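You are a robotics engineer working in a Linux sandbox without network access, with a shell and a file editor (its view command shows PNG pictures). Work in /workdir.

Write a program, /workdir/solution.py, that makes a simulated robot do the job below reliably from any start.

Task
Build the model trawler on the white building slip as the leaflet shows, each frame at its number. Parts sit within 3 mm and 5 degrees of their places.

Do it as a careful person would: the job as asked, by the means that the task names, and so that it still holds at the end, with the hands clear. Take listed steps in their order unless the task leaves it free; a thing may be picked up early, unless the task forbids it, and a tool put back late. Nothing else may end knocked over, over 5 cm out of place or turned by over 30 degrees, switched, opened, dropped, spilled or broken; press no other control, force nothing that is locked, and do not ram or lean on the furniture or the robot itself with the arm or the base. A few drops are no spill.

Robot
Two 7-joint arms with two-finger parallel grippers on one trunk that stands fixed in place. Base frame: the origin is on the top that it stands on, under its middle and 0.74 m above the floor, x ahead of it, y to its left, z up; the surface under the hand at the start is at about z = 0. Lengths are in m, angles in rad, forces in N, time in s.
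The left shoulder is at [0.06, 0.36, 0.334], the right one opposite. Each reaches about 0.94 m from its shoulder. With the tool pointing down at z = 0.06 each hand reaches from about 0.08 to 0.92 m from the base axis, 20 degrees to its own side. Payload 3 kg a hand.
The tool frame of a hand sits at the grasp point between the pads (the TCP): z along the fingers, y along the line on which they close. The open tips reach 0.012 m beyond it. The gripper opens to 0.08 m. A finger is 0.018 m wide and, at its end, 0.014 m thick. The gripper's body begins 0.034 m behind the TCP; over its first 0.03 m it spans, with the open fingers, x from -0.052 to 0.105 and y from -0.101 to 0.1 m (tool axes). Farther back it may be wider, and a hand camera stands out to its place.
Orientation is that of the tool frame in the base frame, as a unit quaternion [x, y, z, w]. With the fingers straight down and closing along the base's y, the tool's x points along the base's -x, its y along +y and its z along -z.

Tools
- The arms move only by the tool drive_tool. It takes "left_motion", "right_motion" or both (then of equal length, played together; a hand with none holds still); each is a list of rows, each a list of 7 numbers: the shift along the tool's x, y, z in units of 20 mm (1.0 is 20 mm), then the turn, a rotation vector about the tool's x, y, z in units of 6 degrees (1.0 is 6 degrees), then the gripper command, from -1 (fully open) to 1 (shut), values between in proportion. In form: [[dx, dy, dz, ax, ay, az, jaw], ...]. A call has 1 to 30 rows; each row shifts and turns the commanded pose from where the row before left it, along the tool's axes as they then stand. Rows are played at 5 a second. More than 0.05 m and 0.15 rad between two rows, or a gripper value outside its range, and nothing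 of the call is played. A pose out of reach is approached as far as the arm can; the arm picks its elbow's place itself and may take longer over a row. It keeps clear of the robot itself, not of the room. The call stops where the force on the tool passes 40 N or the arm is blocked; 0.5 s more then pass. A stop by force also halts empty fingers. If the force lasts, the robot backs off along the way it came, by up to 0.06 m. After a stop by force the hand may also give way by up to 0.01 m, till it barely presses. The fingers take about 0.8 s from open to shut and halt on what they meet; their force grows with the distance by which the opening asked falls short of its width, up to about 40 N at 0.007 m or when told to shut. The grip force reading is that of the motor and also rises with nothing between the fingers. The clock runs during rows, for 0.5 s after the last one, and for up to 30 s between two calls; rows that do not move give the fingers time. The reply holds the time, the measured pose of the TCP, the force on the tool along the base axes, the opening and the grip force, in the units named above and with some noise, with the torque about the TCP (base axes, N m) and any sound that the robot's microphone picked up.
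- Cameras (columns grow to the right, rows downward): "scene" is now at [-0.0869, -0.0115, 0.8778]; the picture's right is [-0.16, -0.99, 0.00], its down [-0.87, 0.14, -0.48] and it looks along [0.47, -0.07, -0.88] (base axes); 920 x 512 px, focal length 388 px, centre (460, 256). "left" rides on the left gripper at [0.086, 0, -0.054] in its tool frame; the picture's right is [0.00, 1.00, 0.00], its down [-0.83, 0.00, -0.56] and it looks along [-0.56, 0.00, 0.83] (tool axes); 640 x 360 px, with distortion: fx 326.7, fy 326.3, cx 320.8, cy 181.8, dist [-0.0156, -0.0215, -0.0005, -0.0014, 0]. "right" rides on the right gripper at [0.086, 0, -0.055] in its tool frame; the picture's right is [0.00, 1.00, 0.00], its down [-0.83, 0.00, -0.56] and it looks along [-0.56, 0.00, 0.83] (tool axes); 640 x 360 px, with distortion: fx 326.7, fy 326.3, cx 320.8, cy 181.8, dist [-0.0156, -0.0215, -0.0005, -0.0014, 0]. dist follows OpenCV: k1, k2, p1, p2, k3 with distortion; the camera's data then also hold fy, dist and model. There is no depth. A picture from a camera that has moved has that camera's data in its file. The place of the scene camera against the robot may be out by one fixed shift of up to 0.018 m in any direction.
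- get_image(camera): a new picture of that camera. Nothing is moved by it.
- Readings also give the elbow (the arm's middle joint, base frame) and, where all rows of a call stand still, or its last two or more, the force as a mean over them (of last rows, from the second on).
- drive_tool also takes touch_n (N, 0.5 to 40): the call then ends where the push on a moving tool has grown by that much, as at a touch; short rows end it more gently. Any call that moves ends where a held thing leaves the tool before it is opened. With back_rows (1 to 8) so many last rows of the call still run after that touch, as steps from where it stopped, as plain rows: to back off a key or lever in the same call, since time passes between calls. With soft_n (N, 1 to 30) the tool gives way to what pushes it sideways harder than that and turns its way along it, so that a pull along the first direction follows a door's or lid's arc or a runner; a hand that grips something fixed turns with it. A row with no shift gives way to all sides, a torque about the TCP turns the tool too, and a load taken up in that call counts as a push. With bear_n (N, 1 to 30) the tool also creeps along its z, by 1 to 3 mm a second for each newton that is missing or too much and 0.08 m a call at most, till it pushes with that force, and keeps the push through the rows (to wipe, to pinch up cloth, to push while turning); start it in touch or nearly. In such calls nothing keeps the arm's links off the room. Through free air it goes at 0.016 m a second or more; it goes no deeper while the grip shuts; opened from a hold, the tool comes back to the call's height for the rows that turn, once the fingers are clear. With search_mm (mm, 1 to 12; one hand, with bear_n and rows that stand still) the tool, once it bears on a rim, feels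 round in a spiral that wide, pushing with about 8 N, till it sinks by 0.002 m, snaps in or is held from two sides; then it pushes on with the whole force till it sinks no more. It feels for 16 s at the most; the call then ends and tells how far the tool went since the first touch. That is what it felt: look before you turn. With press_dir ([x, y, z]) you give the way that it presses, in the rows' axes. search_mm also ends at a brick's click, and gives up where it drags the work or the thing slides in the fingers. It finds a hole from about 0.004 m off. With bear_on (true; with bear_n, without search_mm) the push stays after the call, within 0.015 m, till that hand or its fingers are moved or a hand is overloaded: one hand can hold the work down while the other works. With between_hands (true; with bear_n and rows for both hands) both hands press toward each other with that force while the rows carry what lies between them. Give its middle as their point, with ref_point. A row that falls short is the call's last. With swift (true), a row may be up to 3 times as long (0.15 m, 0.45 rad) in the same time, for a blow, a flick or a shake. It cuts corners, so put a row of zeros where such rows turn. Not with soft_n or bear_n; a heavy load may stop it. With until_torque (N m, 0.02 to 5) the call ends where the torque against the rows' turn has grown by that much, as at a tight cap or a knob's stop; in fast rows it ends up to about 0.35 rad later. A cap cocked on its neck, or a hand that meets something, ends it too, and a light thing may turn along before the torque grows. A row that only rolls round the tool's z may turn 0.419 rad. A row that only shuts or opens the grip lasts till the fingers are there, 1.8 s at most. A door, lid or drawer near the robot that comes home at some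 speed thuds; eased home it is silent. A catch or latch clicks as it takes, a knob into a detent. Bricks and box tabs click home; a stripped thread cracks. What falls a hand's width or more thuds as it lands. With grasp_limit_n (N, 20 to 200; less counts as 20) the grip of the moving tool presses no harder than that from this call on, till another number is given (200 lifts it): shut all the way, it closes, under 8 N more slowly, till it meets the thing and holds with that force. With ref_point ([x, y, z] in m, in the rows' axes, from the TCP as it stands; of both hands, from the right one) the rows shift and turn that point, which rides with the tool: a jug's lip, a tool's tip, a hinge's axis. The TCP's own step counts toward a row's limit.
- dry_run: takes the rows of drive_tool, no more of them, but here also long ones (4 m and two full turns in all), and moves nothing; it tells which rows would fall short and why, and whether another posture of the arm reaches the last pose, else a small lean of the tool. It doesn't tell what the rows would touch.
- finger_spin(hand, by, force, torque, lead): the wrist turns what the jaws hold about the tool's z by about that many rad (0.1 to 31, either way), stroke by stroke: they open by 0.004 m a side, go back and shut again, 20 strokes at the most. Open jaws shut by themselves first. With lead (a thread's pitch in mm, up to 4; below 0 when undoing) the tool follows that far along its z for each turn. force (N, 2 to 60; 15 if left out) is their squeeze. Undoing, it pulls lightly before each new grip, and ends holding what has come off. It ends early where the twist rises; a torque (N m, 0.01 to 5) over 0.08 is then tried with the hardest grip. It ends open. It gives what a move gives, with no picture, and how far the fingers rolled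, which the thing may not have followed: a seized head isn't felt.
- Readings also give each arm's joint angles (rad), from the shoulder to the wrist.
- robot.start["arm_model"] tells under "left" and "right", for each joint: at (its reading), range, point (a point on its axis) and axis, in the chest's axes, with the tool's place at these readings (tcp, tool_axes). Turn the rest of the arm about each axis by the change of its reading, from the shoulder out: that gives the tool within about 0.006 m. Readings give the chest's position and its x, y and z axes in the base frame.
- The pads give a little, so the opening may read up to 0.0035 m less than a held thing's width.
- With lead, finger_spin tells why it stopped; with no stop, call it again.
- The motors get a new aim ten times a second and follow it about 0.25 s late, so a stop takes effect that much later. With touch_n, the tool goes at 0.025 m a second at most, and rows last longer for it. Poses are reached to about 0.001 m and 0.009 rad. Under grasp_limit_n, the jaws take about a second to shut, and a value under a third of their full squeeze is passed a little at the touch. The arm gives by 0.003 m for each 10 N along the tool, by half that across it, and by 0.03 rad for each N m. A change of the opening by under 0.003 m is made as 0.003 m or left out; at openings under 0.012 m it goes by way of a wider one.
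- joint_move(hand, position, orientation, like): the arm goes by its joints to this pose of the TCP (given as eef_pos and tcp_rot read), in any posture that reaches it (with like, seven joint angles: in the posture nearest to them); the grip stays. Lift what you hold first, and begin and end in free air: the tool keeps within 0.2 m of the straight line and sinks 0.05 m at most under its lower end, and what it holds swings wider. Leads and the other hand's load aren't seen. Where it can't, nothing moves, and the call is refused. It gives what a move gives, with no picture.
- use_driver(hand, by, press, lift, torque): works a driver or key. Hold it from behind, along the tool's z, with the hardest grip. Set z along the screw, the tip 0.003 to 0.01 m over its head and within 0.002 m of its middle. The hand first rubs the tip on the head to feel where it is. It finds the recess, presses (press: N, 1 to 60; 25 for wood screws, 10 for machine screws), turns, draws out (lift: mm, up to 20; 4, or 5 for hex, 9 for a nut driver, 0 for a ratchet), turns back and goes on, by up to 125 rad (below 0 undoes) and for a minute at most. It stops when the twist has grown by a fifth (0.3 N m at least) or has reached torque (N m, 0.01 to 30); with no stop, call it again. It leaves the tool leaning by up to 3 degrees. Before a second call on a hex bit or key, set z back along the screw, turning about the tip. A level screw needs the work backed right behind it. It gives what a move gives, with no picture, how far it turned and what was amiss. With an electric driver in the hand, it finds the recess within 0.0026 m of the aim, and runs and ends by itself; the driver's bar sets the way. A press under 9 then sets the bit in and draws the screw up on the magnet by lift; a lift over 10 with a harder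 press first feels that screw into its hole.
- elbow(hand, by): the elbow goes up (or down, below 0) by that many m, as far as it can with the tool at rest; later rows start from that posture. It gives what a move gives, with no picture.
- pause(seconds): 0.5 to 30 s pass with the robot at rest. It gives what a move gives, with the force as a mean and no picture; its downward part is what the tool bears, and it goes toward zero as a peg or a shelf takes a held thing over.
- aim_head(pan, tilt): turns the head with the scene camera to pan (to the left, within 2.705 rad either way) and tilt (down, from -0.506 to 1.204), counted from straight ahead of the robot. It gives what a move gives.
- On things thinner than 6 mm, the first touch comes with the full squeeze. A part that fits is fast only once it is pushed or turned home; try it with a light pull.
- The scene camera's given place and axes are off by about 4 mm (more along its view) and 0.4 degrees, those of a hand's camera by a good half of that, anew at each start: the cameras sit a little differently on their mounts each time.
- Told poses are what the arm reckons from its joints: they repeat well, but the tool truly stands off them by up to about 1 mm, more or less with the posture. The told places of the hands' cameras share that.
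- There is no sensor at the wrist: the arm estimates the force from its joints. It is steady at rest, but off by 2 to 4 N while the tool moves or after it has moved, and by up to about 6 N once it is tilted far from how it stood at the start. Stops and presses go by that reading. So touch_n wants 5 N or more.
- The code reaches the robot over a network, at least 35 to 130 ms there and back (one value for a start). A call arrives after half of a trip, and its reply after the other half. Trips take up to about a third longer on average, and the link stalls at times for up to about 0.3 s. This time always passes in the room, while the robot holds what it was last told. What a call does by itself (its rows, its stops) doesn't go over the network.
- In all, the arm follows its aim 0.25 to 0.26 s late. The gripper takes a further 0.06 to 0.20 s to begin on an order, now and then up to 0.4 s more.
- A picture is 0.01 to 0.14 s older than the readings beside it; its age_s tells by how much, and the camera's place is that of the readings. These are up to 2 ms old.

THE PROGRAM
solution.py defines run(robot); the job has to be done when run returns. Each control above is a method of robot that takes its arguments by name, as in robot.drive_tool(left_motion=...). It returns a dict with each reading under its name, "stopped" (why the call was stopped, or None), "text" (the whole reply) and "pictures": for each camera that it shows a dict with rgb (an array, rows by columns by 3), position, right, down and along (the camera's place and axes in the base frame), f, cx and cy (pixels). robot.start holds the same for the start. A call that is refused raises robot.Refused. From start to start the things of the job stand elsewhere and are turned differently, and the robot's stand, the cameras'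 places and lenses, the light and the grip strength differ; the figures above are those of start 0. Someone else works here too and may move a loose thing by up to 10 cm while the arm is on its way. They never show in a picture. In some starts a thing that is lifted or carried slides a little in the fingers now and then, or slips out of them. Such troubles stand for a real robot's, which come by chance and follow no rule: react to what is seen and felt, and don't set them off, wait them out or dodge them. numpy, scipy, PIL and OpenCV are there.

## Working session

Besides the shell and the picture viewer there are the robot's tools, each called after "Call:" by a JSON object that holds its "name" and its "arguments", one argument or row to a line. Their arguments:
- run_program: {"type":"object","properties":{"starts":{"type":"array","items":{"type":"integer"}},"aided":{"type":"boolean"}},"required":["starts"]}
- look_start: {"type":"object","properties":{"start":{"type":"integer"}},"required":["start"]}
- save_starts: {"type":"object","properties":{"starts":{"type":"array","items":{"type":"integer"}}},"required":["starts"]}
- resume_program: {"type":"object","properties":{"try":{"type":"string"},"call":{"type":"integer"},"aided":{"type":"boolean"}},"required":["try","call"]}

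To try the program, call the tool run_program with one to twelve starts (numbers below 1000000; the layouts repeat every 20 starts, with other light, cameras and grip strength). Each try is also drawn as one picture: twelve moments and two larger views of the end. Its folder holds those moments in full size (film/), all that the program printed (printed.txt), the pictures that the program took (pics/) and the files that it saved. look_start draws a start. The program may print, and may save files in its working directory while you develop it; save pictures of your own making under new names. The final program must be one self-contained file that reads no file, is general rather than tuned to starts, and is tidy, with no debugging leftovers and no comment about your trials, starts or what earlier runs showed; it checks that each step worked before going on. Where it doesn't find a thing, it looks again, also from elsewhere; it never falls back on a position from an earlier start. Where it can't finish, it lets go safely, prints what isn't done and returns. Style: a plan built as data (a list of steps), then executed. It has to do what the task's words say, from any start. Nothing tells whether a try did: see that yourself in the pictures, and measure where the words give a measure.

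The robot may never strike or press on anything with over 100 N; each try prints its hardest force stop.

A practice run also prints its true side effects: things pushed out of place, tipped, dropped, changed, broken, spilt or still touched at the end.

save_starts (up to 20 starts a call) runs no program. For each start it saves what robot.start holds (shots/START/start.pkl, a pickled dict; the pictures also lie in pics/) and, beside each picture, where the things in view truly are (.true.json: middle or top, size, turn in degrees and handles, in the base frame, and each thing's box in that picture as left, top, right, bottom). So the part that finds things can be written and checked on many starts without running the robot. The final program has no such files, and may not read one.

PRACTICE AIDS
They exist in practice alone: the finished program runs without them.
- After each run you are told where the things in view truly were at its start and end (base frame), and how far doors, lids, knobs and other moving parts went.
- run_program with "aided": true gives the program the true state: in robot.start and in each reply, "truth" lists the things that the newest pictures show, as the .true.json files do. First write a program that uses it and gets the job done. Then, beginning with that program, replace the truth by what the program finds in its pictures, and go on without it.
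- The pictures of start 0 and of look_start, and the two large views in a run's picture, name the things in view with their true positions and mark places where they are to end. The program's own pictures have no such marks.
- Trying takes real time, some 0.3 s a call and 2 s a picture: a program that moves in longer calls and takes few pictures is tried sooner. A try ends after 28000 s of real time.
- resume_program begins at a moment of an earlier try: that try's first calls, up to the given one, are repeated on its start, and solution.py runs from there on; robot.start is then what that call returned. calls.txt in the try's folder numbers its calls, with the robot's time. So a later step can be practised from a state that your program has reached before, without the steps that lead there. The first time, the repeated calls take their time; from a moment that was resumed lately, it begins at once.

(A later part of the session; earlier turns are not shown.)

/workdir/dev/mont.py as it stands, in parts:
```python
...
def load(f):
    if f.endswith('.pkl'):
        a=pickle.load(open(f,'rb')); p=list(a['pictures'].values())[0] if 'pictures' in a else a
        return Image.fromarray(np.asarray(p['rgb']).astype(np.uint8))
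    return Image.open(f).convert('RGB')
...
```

View /workdir/dev/a.png

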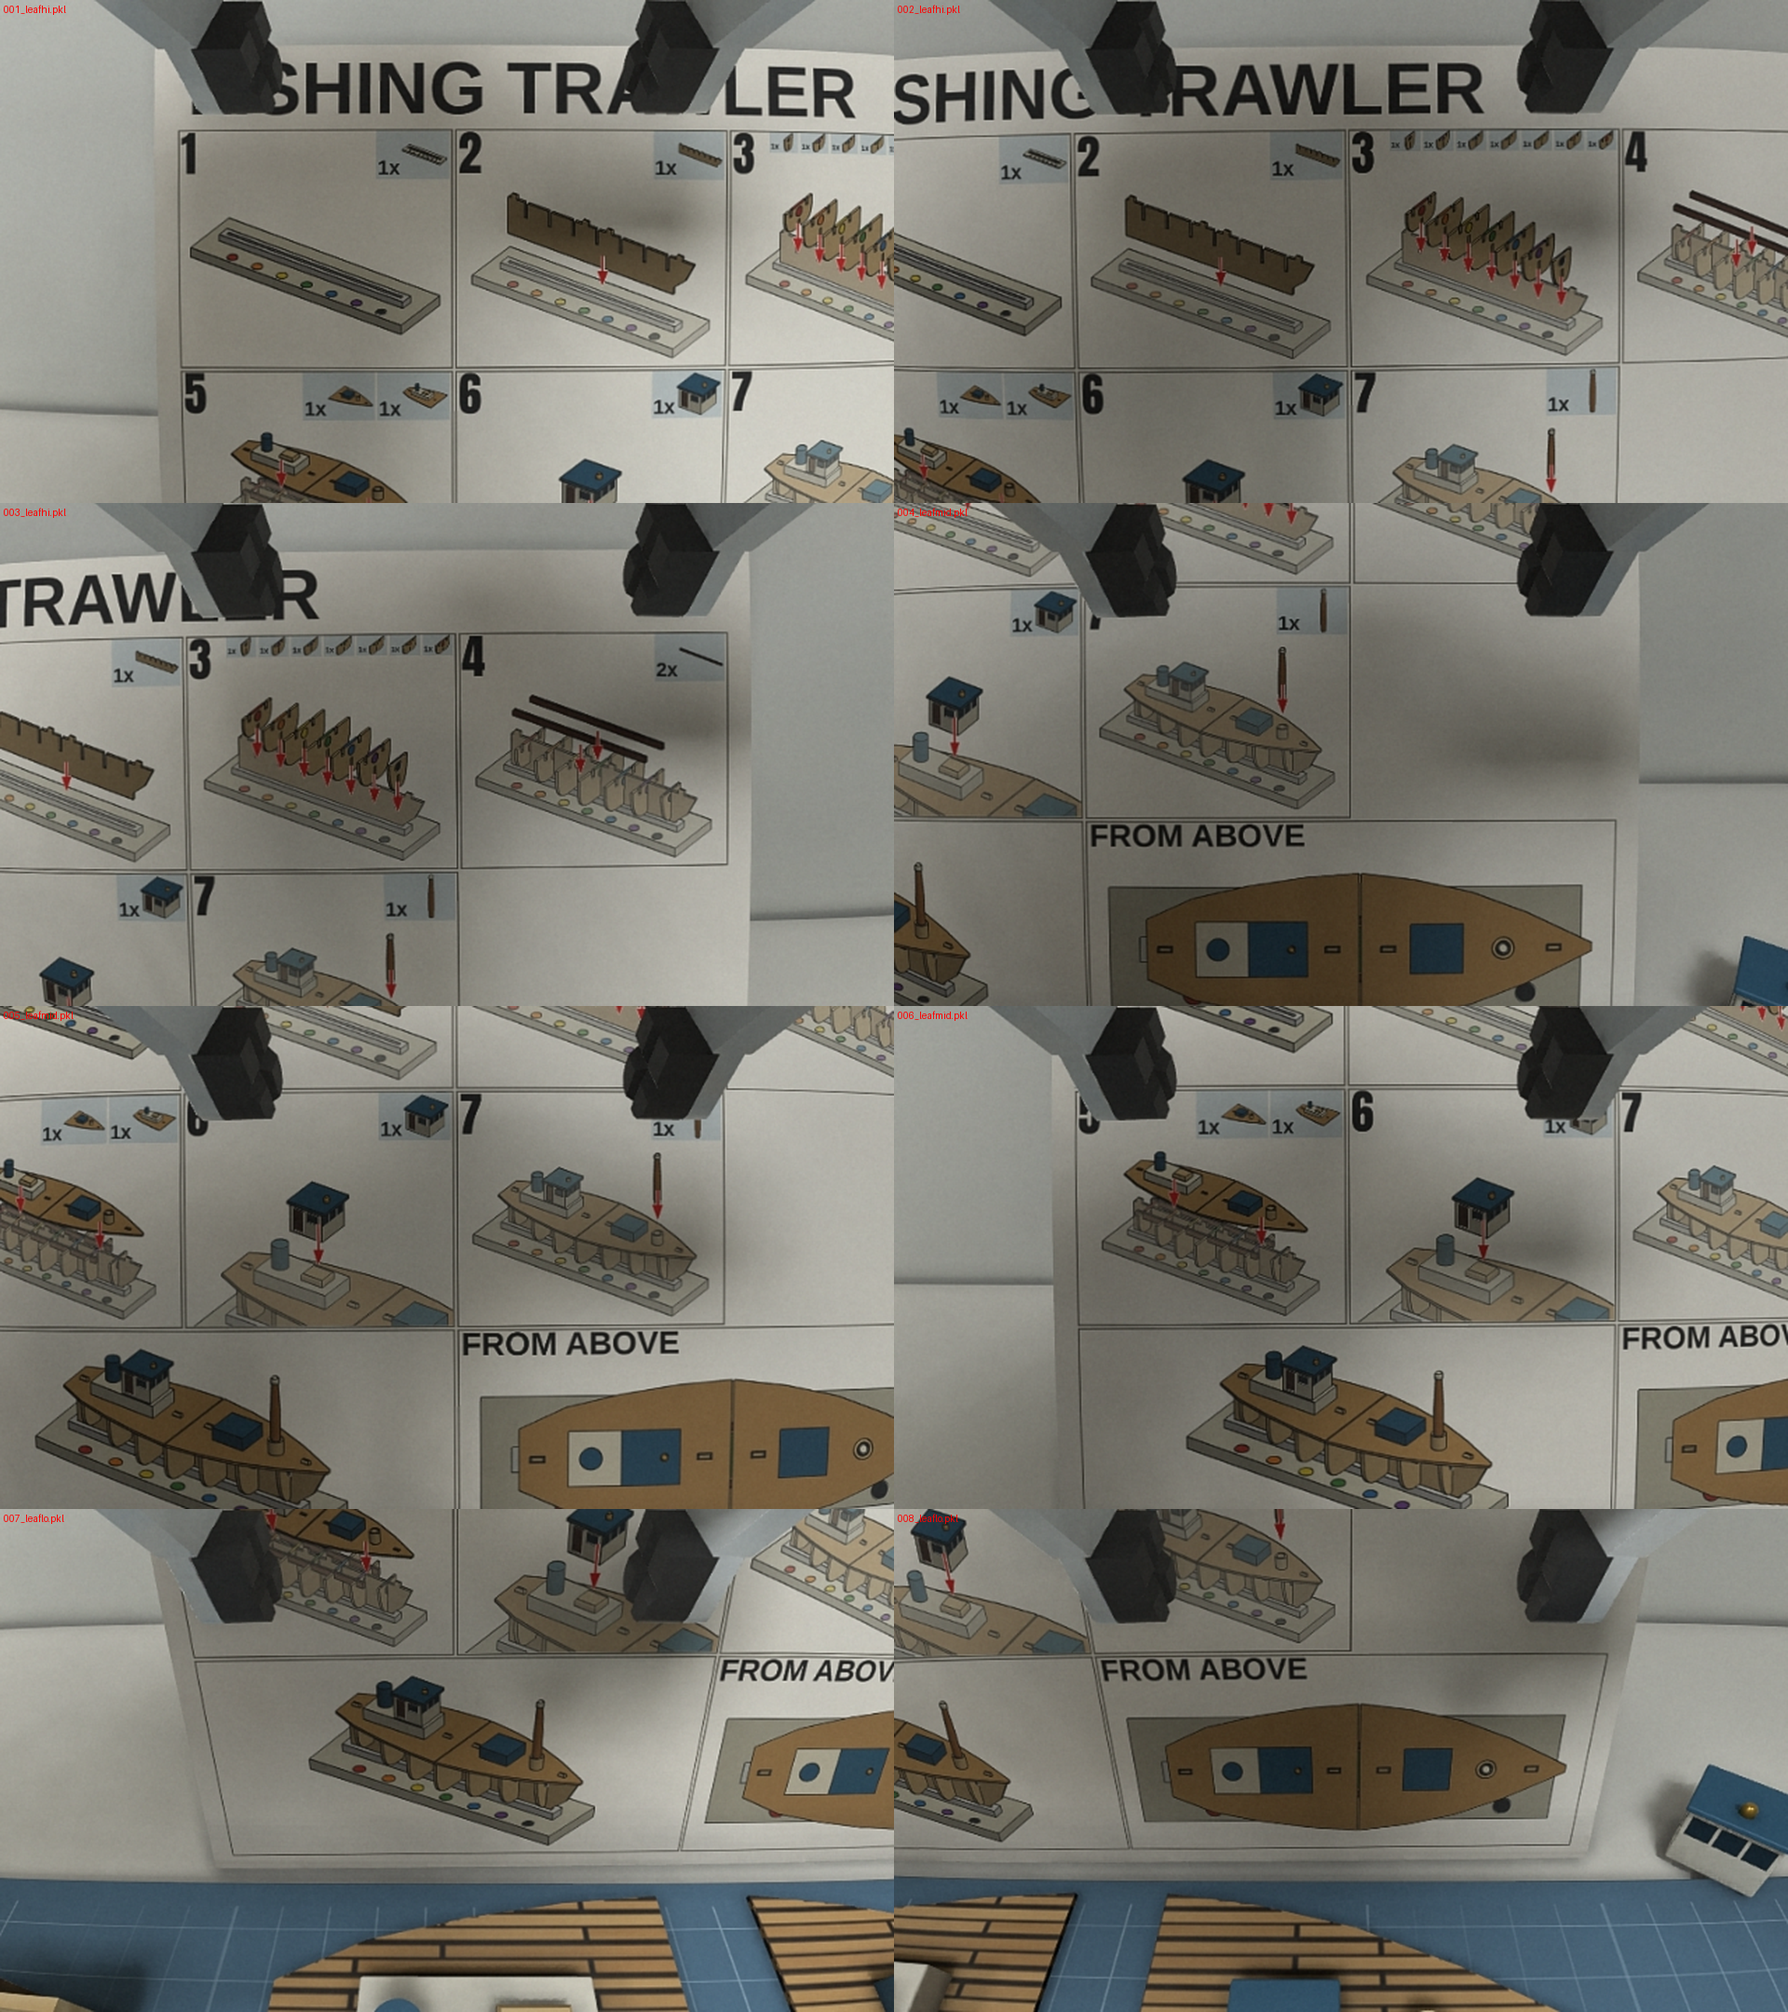

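View /workdir/dev/b.png

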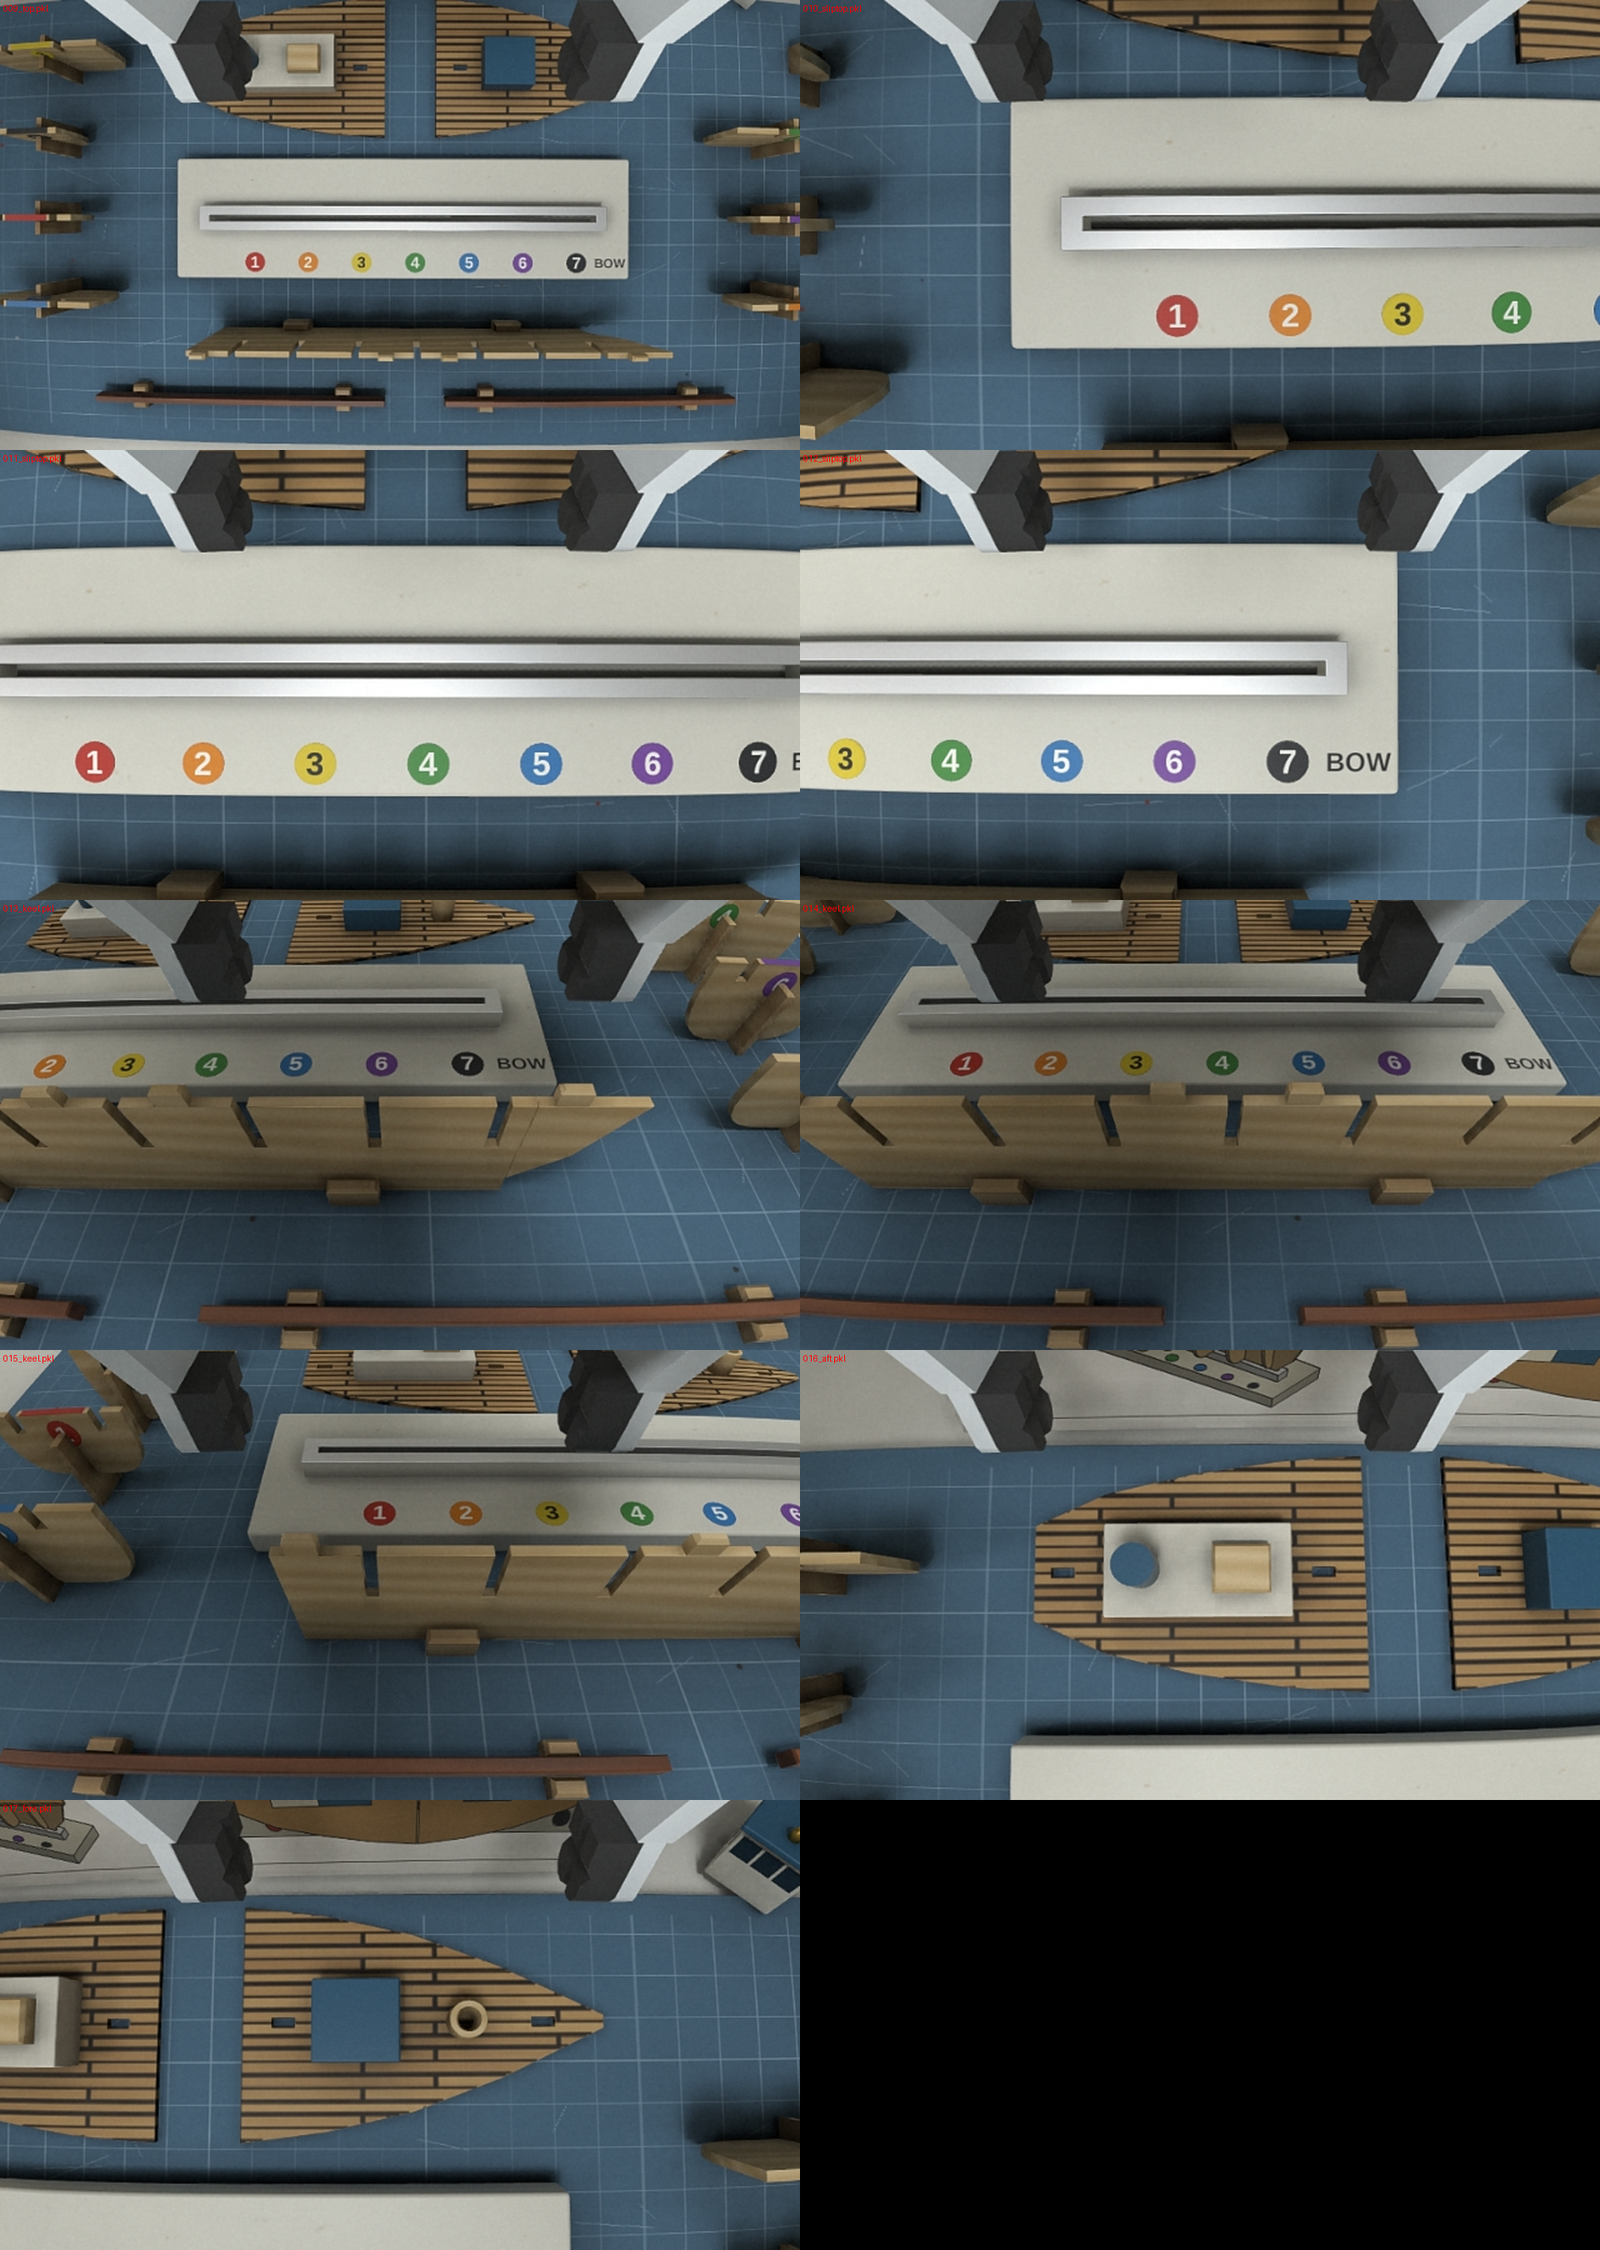

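View /workdir/dev/c.png

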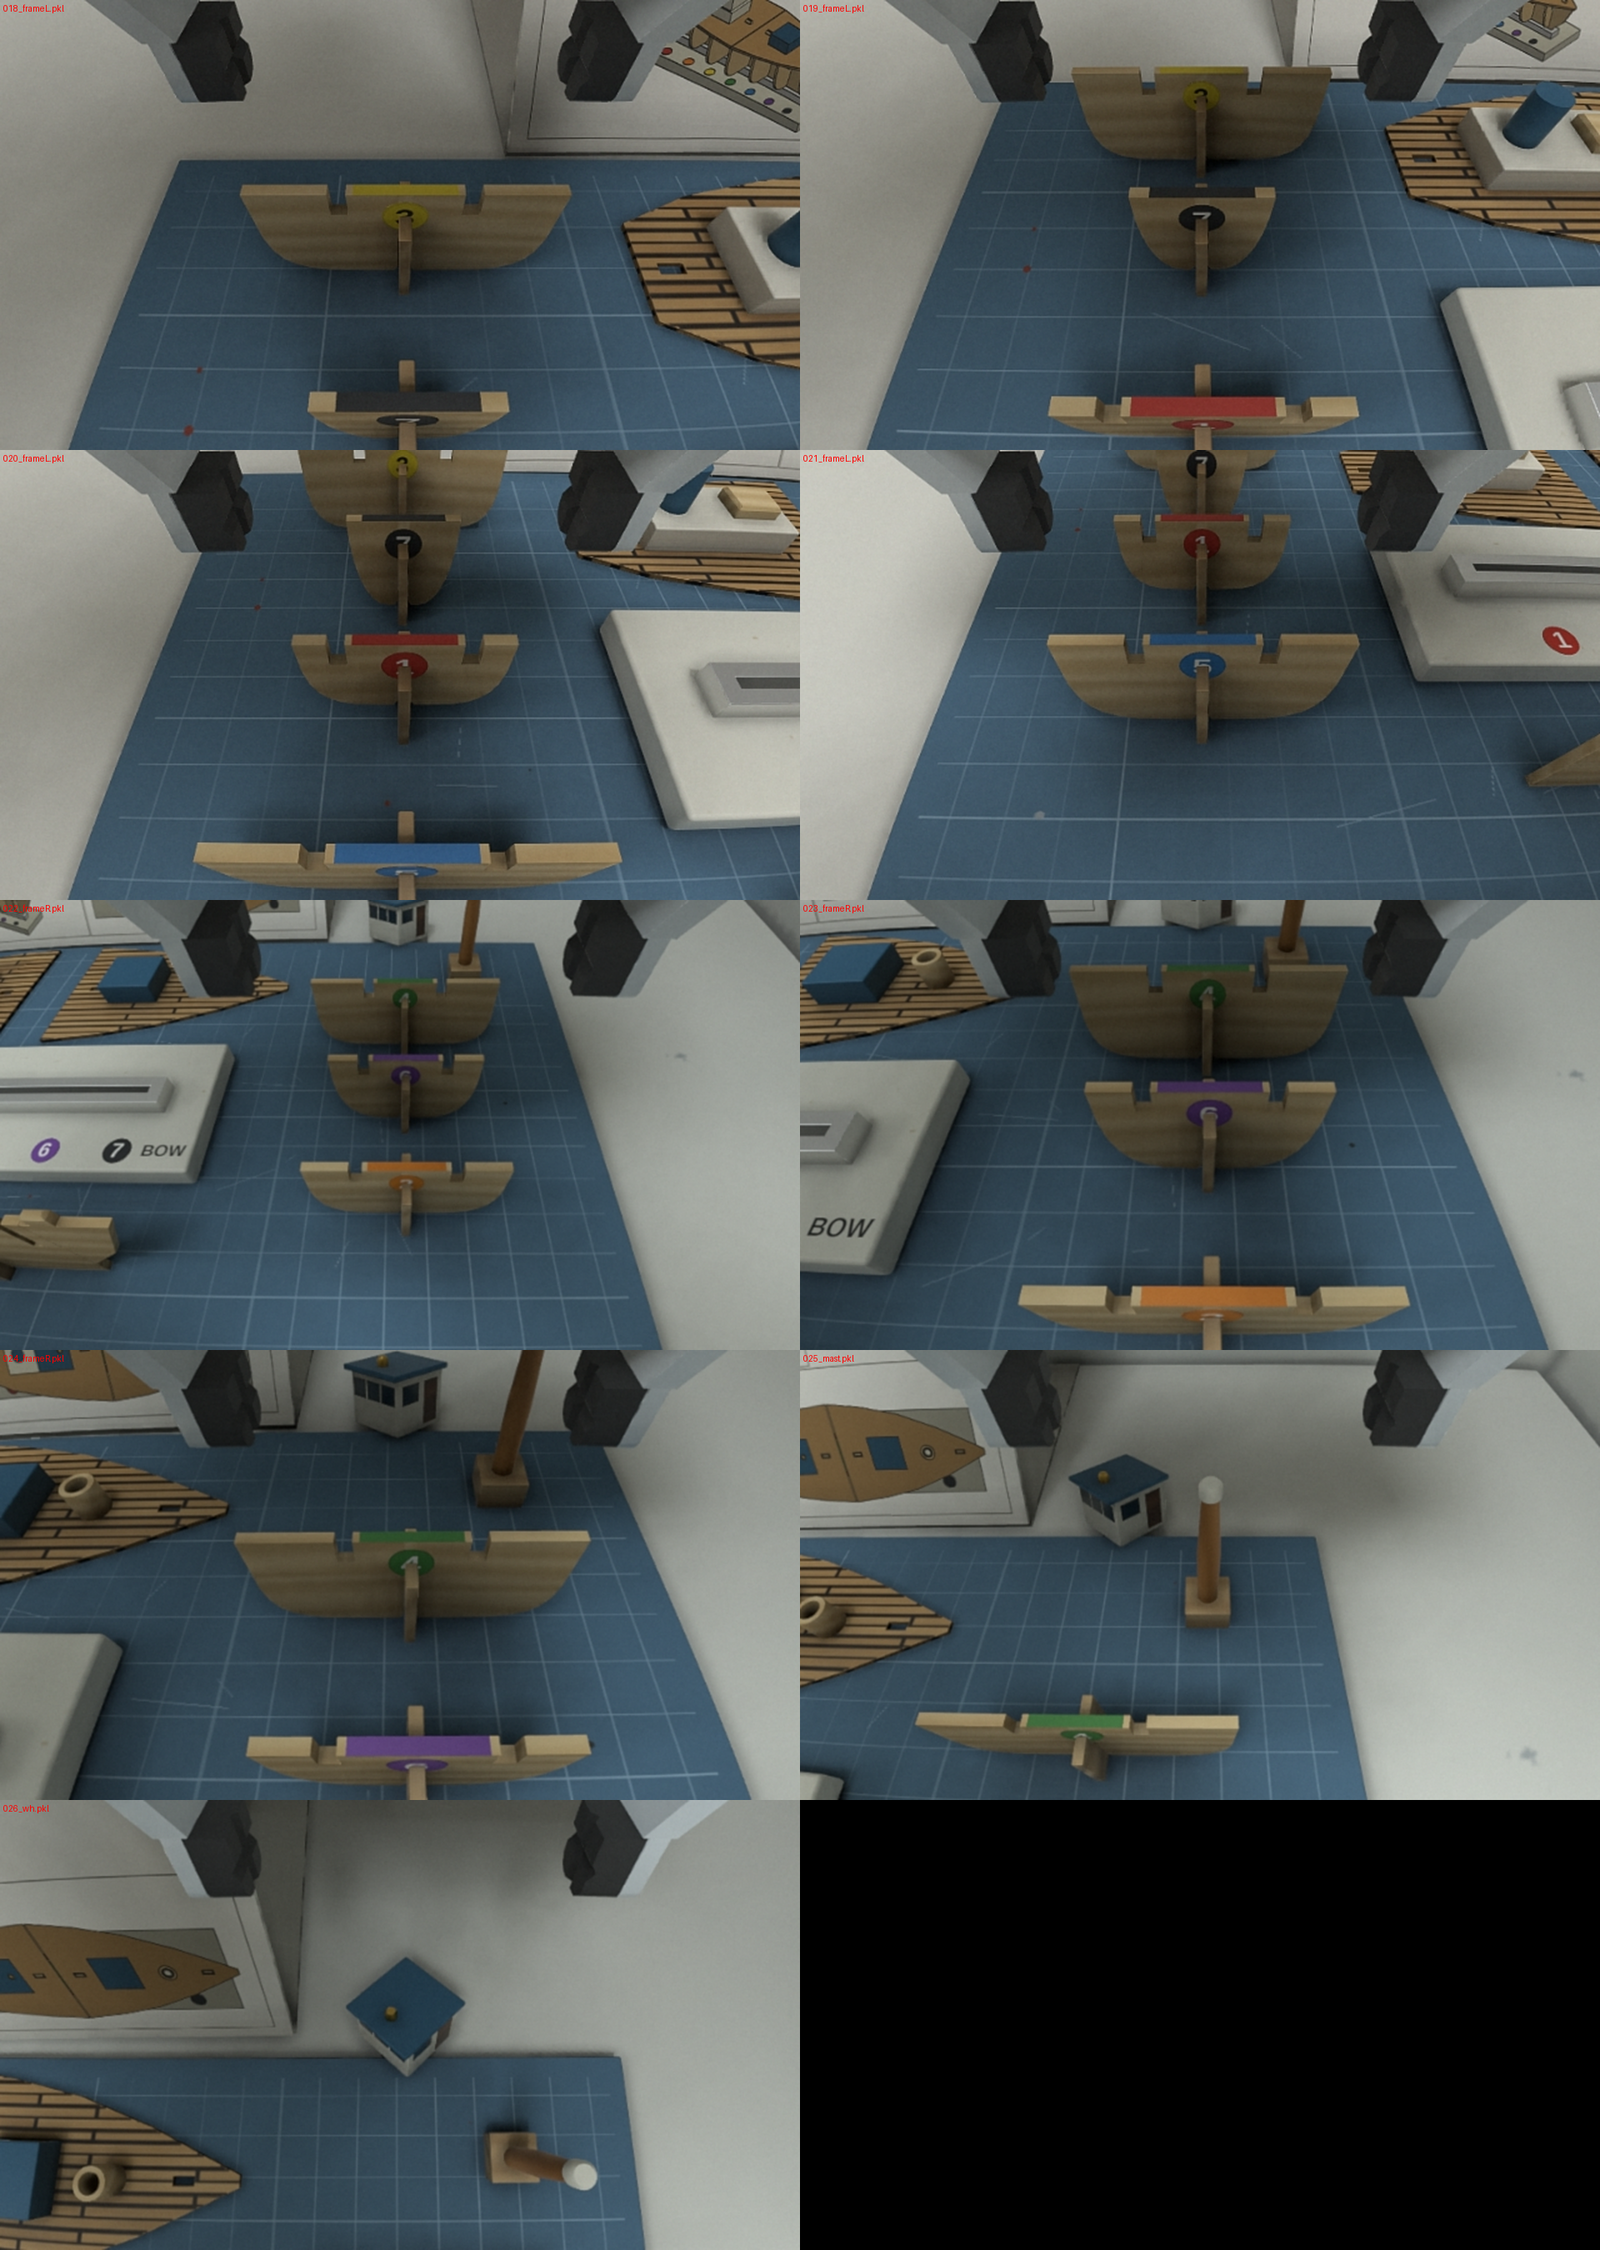

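```bash
cd /workdir/dev && cat > vis0.py <<'EOF'
import numpy as np, cv2, pickle, glob
from scipy.spatial.transform import Rotation as Rot
from PIL import Image, ImageDraw
class Cam:
    def __init__(s,p,dp=np.zeros(3),dr=np.zeros(3)):
        s.rgb=np.asarray(p['rgb']); R=np.array([p['right'],p['down'],p['along']],float).T
        u,_,v=np.linalg.svd(R); R=u@v
        s.R0=R; s.p0=np.array(p['position'],float)
        s.set(dp,dr)
        s.f=np.array([p['f'],p.get('fy',p['f'])]); s.c=np.array([p['cx'],p['cy']]); s.k=np.array(p.get('dist',[0]*5),float)
    def set(s,dp,dr):
        s.p=s.p0+s.R0@dp; s.R=s.R0@Rot.from_rotvec(dr).as_matrix()
    def proj(s,P):
        Q=(np.asarray(P,float)-s.p)@s.R
        x=Q[...,0]/Q[...,2]; y=Q[...,1]/Q[...,2]; r=x*x+y*y; k1,k2,p1,p2,k3=s.k
        g=1+k1*r+k2*r*r+k3*r**3
        return np.stack([x*g+2*p1*x*y+p2*(r+2*x*x),y*g+p1*(r+2*y*y)+2*p2*x*y],-1)*s.f+s.c
    def ray(s,uv):
        K=np.array([[s.f[0],0,s.c[0]],[0,s.f[1],s.c[1]],[0,0,1]])
        q=cv2.undistortPoints(np.asarray(uv,float).reshape(-1,1,2),K,s.k).reshape(-1,2)
        return np.c_[q,np.ones(len(q))]@s.R.T
    def on(s,uv,z,ax=2):
        d=s.ray(uv); return s.p+d*((z-s.p[ax])/d[:,ax])[:,None]
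def loadpic(f):
    a=pickle.load(open(f,'rb')); return list(a['pictures'].values())[0]
def ortho(c,O,U,V,ur,vr,res=10,grid=5,label=True):
    """ur,vr in mm; image u right, v up"""
    us=np.arange(ur[0],ur[1],1/res)+0.5/res; vs=np.arange(vr[1],vr[0],-1/res)-0.5/res
    P=np.array(O)+us[None,:,None]*np.array(U)/1000+vs[:,None,None]*np.array(V)/1000
    uv=c.proj(P).astype(np.float32)
    im=cv2.remap(c.rgb,uv[...,0],uv[...,1],cv2.INTER_CUBIC)
    im=np.clip((im/255.)**0.7*255,0,255).astype(np.uint8)
    I=Image.fromarray(im); d=ImageDraw.Draw(I)
    if grid:
        for u in range(int(np.ceil(ur[0]/grid))*grid,int(ur[1])+1,grid):
            for v in range(int(np.ceil(vr[0]/grid))*grid,int(vr[1])+1,grid):
                X=(u-ur[0])*res;Y=(vr[1]-v)*res; d.line([X-2,Y,X+2,Y],fill=(255,0,255)); d.line([X,Y-2,X,Y+2],fill=(255,0,255))
            if u%(2*grid)==0: d.text(((u-ur[0])*res-6,0),str(u),fill=(255,0,0))
        for v in range(int(np.ceil(vr[0]/grid))*grid,int(vr[1])+1,grid): d.text((0,(vr[1]-v)*res-5),str(v),fill=(255,0,0))
    return I
def stack(ims,out,cols=1):
    w=max(i.width for i in ims); rows=[ims[i:i+cols] for i in range(0,len(ims),cols)]
    hs=[max(i.height for i in r) for r in rows]
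    W=Image.new('RGB',(w*cols,sum(hs))); y=0
    for r,h in zip(rows,hs):
        for j,i in enumerate(r): W.paste(i,(j*w,y))
        y+=h
    W.save(out)
EOF
cat > t1.py <<'EOF'
from vis0 import *
from scipy.optimize import least_squares
fs=sorted(glob.glob('../runs/003_start0/0*.pkl'))
pics={int(f.split('/')[-1][:3]):loadpic(f) for f in fs}
a=pickle.load(open(fs[9],'rb')); print(a['taken']); 
for t in a['truth']: print(t)
# dots: centroid in rectified
obs=[]
for i in (9,10,11,12,13,14,15):
    c=Cam(pics[i])
    for k in range(7):
        P=np.array([0.324,0.112-0.0405*k,0.026])
        res=6
        for it in range(3):
            us=np.arange(-13,13,1/res); G=P+us[:,None,None]*np.array([1e-3,0,0])+us[None,:,None]*np.array([0,1e-3,0])
            uv=c.proj(G).astype(np.float32)
            if uv[...,0].min()<0 or uv[...,0].max()>639: break
            im=cv2.remap(c.rgb,uv[...,0],uv[...,1],cv2.INTER_LINEAR).astype(float)
            bg=np.median(np.r_[im[-10:].reshape(-1,3),im[:,:5].reshape(-1,3),im[:,-5:].reshape(-1,3)],0)
            d=np.linalg.norm(im-bg,axis=2); m=(d>0.5*np.percentile(d,85)).astype(np.uint8)
            cs,_=cv2.findContours(m,cv2.RETR_EXTERNAL,cv2.CHAIN_APPROX_NONE)
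            cs=[q for q in cs if cv2.pointPolygonTest(q,(78,78),True)>-10]
            if not cs: break
            q=max(cs,key=cv2.contourArea); (cx,cy),(A,B),_=cv2.fitEllipse(q)
            P=P+np.array([us[0]+cy/res,us[0]+cx/res,0])/1000
        else:
            print(i,k,np.round(P*1000,2),round(A/res,1),round(B/res,1))
            if abs(A-B)/res<1: obs.append((i,k,c.proj(P)))
pickle.dump(obs,open('obs.pkl','wb'))
EOF
python3 t1.py
```

```text
{'name': 'plywood keel', 'centre': [0.269, -0.018, 0.044], 'size': [0.315, 0.004, 0.067], 'yaw': -90.0, 'tilt': 0, 'foot_top_z': [0.01, 0.077]}
{'name': 'hull frame', 'centre': [0.357, 0.26, 0.042], 'size': [0.004, 0.068, 0.036], 'yaw': 0.0, 'tilt': 0, 'foot_top_z': [0.024, 0.06]}
{'name': 'hull frame', 'centre': [0.297, -0.28, 0.038], 'size': [0.004, 0.086, 0.044], 'yaw': 0.0, 'tilt': 0, 'foot_top_z': [0.016, 0.06]}
{'name': 'hull frame', 'centre': [0.477, 0.26, 0.036], 'size': [0.004, 0.1, 0.048], 'yaw': 0.0, 'tilt': 0, 'foot_top_z': [0.012, 0.06]}
{'name': 'hull frame', 'centre': [0.417, -0.28, 0.036], 'size': [0.004, 0.108, 0.048], 'yaw': 0.0, 'tilt': 0, 'foot_top_z': [0.012, 0.06]}
{'name': 'hull frame', 'centre': [0.297, 0.26, 0.036], 'size': [0.004, 0.094, 0.048], 'yaw': 0.0, 'tilt': 0, 'foot_top_z': [0.012, 0.06]}
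{'name': 'hull frame', 'centre': [0.357, -0.28, 0.036], 'size': [0.004, 0.076, 0.048], 'yaw': 0.0, 'tilt': 0, 'foot_top_z': [0.012, 0.06]}
{'name': 'hull frame', 'centre': [0.417, 0.26, 0.037], 'size': [0.004, 0.044, 0.046], 'yaw': 0.0, 'tilt': 0, 'foot_top_z': [0.014, 0.06]}
{'name': 'brown stringer', 'centre': [0.217, 0.125, 0.02], 'size': [0.225, 0.005, 0.01], 'yaw': -90.0, 'tilt': 0, 'foot_top_z': [0.015, 0.025]}
{'name': 'brown stringer', 'centre': [0.217, -0.145, 0.02], 'size': [0.225, 0.005, 0.01], 'yaw': -90.0, 'tilt': 0, 'foot_top_z': [0.015, 0.025]}
{'name': 'aft deck', 'centre': [0.475, 0.09, 0.031], 'size': [0.152, 0.11, 0.042], 'yaw': -90.0, 'tilt': 0, 'foot_top_z': [0.01, 0.052]}
{'name': 'fore deck', 'centre': [0.475, -0.109, 0.02], 'size': [0.167, 0.11, 0.019], 'yaw': -90.0, 'tilt': 0, 'foot_top_z': [0.01, 0.029]}
{'name': 'trawler wheelhouse', 'centre': [0.554, -0.275, 0.025], 'size': [0.042, 0.04, 0.038], 'yaw': 135.0, 'tilt': 15, 'foot_top_z': [-0.001, 0.051]}
{'name': 'trawler mast', 'centre': [0.487, -0.325, 0.055], 'size': [0.01, 0.01, 0.09], 'yaw': -90.0, 'tilt': 0, 'foot_top_z': [0.01, 0.1]}
{'name': 'building slip', 'centre': [0.357, 0.0, 0.023], 'size': [0.34, 0.09, 0.026], 'yaw': -90.0, 'tilt': 0, 'foot_top_z': [0.01, 0.036]}
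{'name': 'trawler kit board', 'centre': [0.357, -0.01, 0.025], 'size': [0.76, 0.36, 0.05], 'yaw': -90.0, 'tilt': 0, 'foot_top_z': [0.0, 0.05]}
9 0 [325.52 108.89  26.  ] 14.6 14.7
9 1 [325.56  68.97  26.  ] 14.7 14.8
9 2 [325.55  29.02  26.  ] 14.7 14.7
9 3 [325.53 -10.96  26.  ] 14.6 14.7
9 4 [325.52 -50.94  26.  ] 14.6 14.7
9 5 [325.55 -90.98  26.  ] 14.6 14.8
9 6 [ 325.61 -131.     26.  ] 14.6 14.8
10 0 [325.49 109.09  26.  ] 14.6 14.7
10 1 [325.5  69.1  26. ] 14.7 14.8
10 2 [325.5  29.1  26. ] 14.7 14.9
10 3 [325.51 -10.9   26.  ] 14.8 15.0
11 0 [325.92 109.18  26.  ] 14.7 14.9
11 1 [325.89  69.24  26.  ] 14.8 14.9
11 2 [325.92  29.29  26.  ] 14.7 14.8
11 3 [325.89 -10.69  26.  ] 14.7 14.8
11 4 [325.89 -50.69  26.  ] 14.7 14.8
11 5 [325.88 -90.69  26.  ] 14.8 15.0
11 6 [ 325.84 -130.76   26.  ] 14.7 15.0
12 2 [325.77  28.87  26.  ] 14.7 15.0
12 3 [325.73 -11.    26.  ] 14.7 14.9
12 4 [325.74 -50.94  26.  ] 14.7 14.8
12 5 [325.7 -90.9  26. ] 14.7 14.8
12 6 [ 325.67 -130.89   26.  ] 14.7 14.8
13 1 [326.29  69.44  26.  ] 15.0 15.4
13 2 [326.3   29.29  26.  ] 14.8 15.2
13 3 [326.32 -10.84  26.  ] 14.9 15.1
13 4 [326.3  -51.01  26.  ] 14.9 15.2
13 5 [326.29 -91.19  26.  ] 14.7 15.0
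13 6 [ 326.38 -131.46   26.  ] 14.8 14.8
14 0 [326.21 109.39  26.  ] 14.8 14.9
14 1 [326.25  69.16  26.  ] 15.0 15.2
14 2 [326.15  28.99  26.  ] 14.9 15.3
14 3 [326.3  -11.25  26.  ] 14.9 15.0
14 4 [326.22 -51.54  26.  ] 14.9 15.2
14 5 [326.41 -91.74  26.  ] 14.9 15.1
14 6 [ 326.32 -132.11   26.  ] 14.7 15.0
15 0 [326.06 108.92  26.  ] 14.8 15.1
15 1 [326.04  68.61  26.  ] 15.0 15.2
15 2 [326.16  28.37  26.  ] 14.9 15.3
15 3 [326.05 -11.87  26.  ] 15.0 15.1
15 4 [326.06 -52.28  26.  ] 15.0 15.3
```

```bash
cd /workdir/dev && cat > t2.py <<'EOF'
from vis0 import *
from scipy.optimize import least_squares
fs=sorted(glob.glob('../runs/003_start0/0*.pkl'))
pics={int(f.split('/')[-1][:3]):loadpic(f) for f in fs}
obs=pickle.load(open('obs.pkl','rb'))
cams={i:Cam(p) for i,p in pics.items()}
def res(x):
    for c in cams.values(): c.set(x[:3]/1000,x[3:6]/1000)
    return np.concatenate([cams[i].proj([x[6]/1000,0.11-0.04*k,x[7]/1000])-uv for i,k,uv in obs]+[x[:6]/20,[(x[7]-26)*2]])
r=least_squares(res,[0,0,0,0,0,0,325,26]); print(np.round(r.x,2),r.fun.std()); res(r.x)
X,Y,Z=np.eye(3)
# slip
stack([ortho(cams[10],[0.357,0,0.036],-Y,X,(-165,-115),(-15,15),16),ortho(cams[12],[0.357,0,0.036],-Y,X,(115,165),(-15,15),16),
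ortho(cams[15],[0.267,0,0.01],-Y,Z,(-145,-55),(-5,75),9),ortho(cams[13],[0.267,0,0.01],-Y,Z,(85,180),(-5,75),9),
ortho(cams[14],[0.267,0,0.01],-Y,Z,(-40,50),(-5,75),9),ortho(cams[16],[0.475,0,0.013],-Y,X,(-170,-10),(-60,60),5.5,10)],'a.png',2)
EOF
python3 t2.py
```

```text
[ 6.2000e-01 -1.8900e+00 -1.8000e-01 -1.0300e+00  1.9600e+00 -9.3000e-01
  3.2398e+02  2.6020e+01] 0.26847817888643494
```

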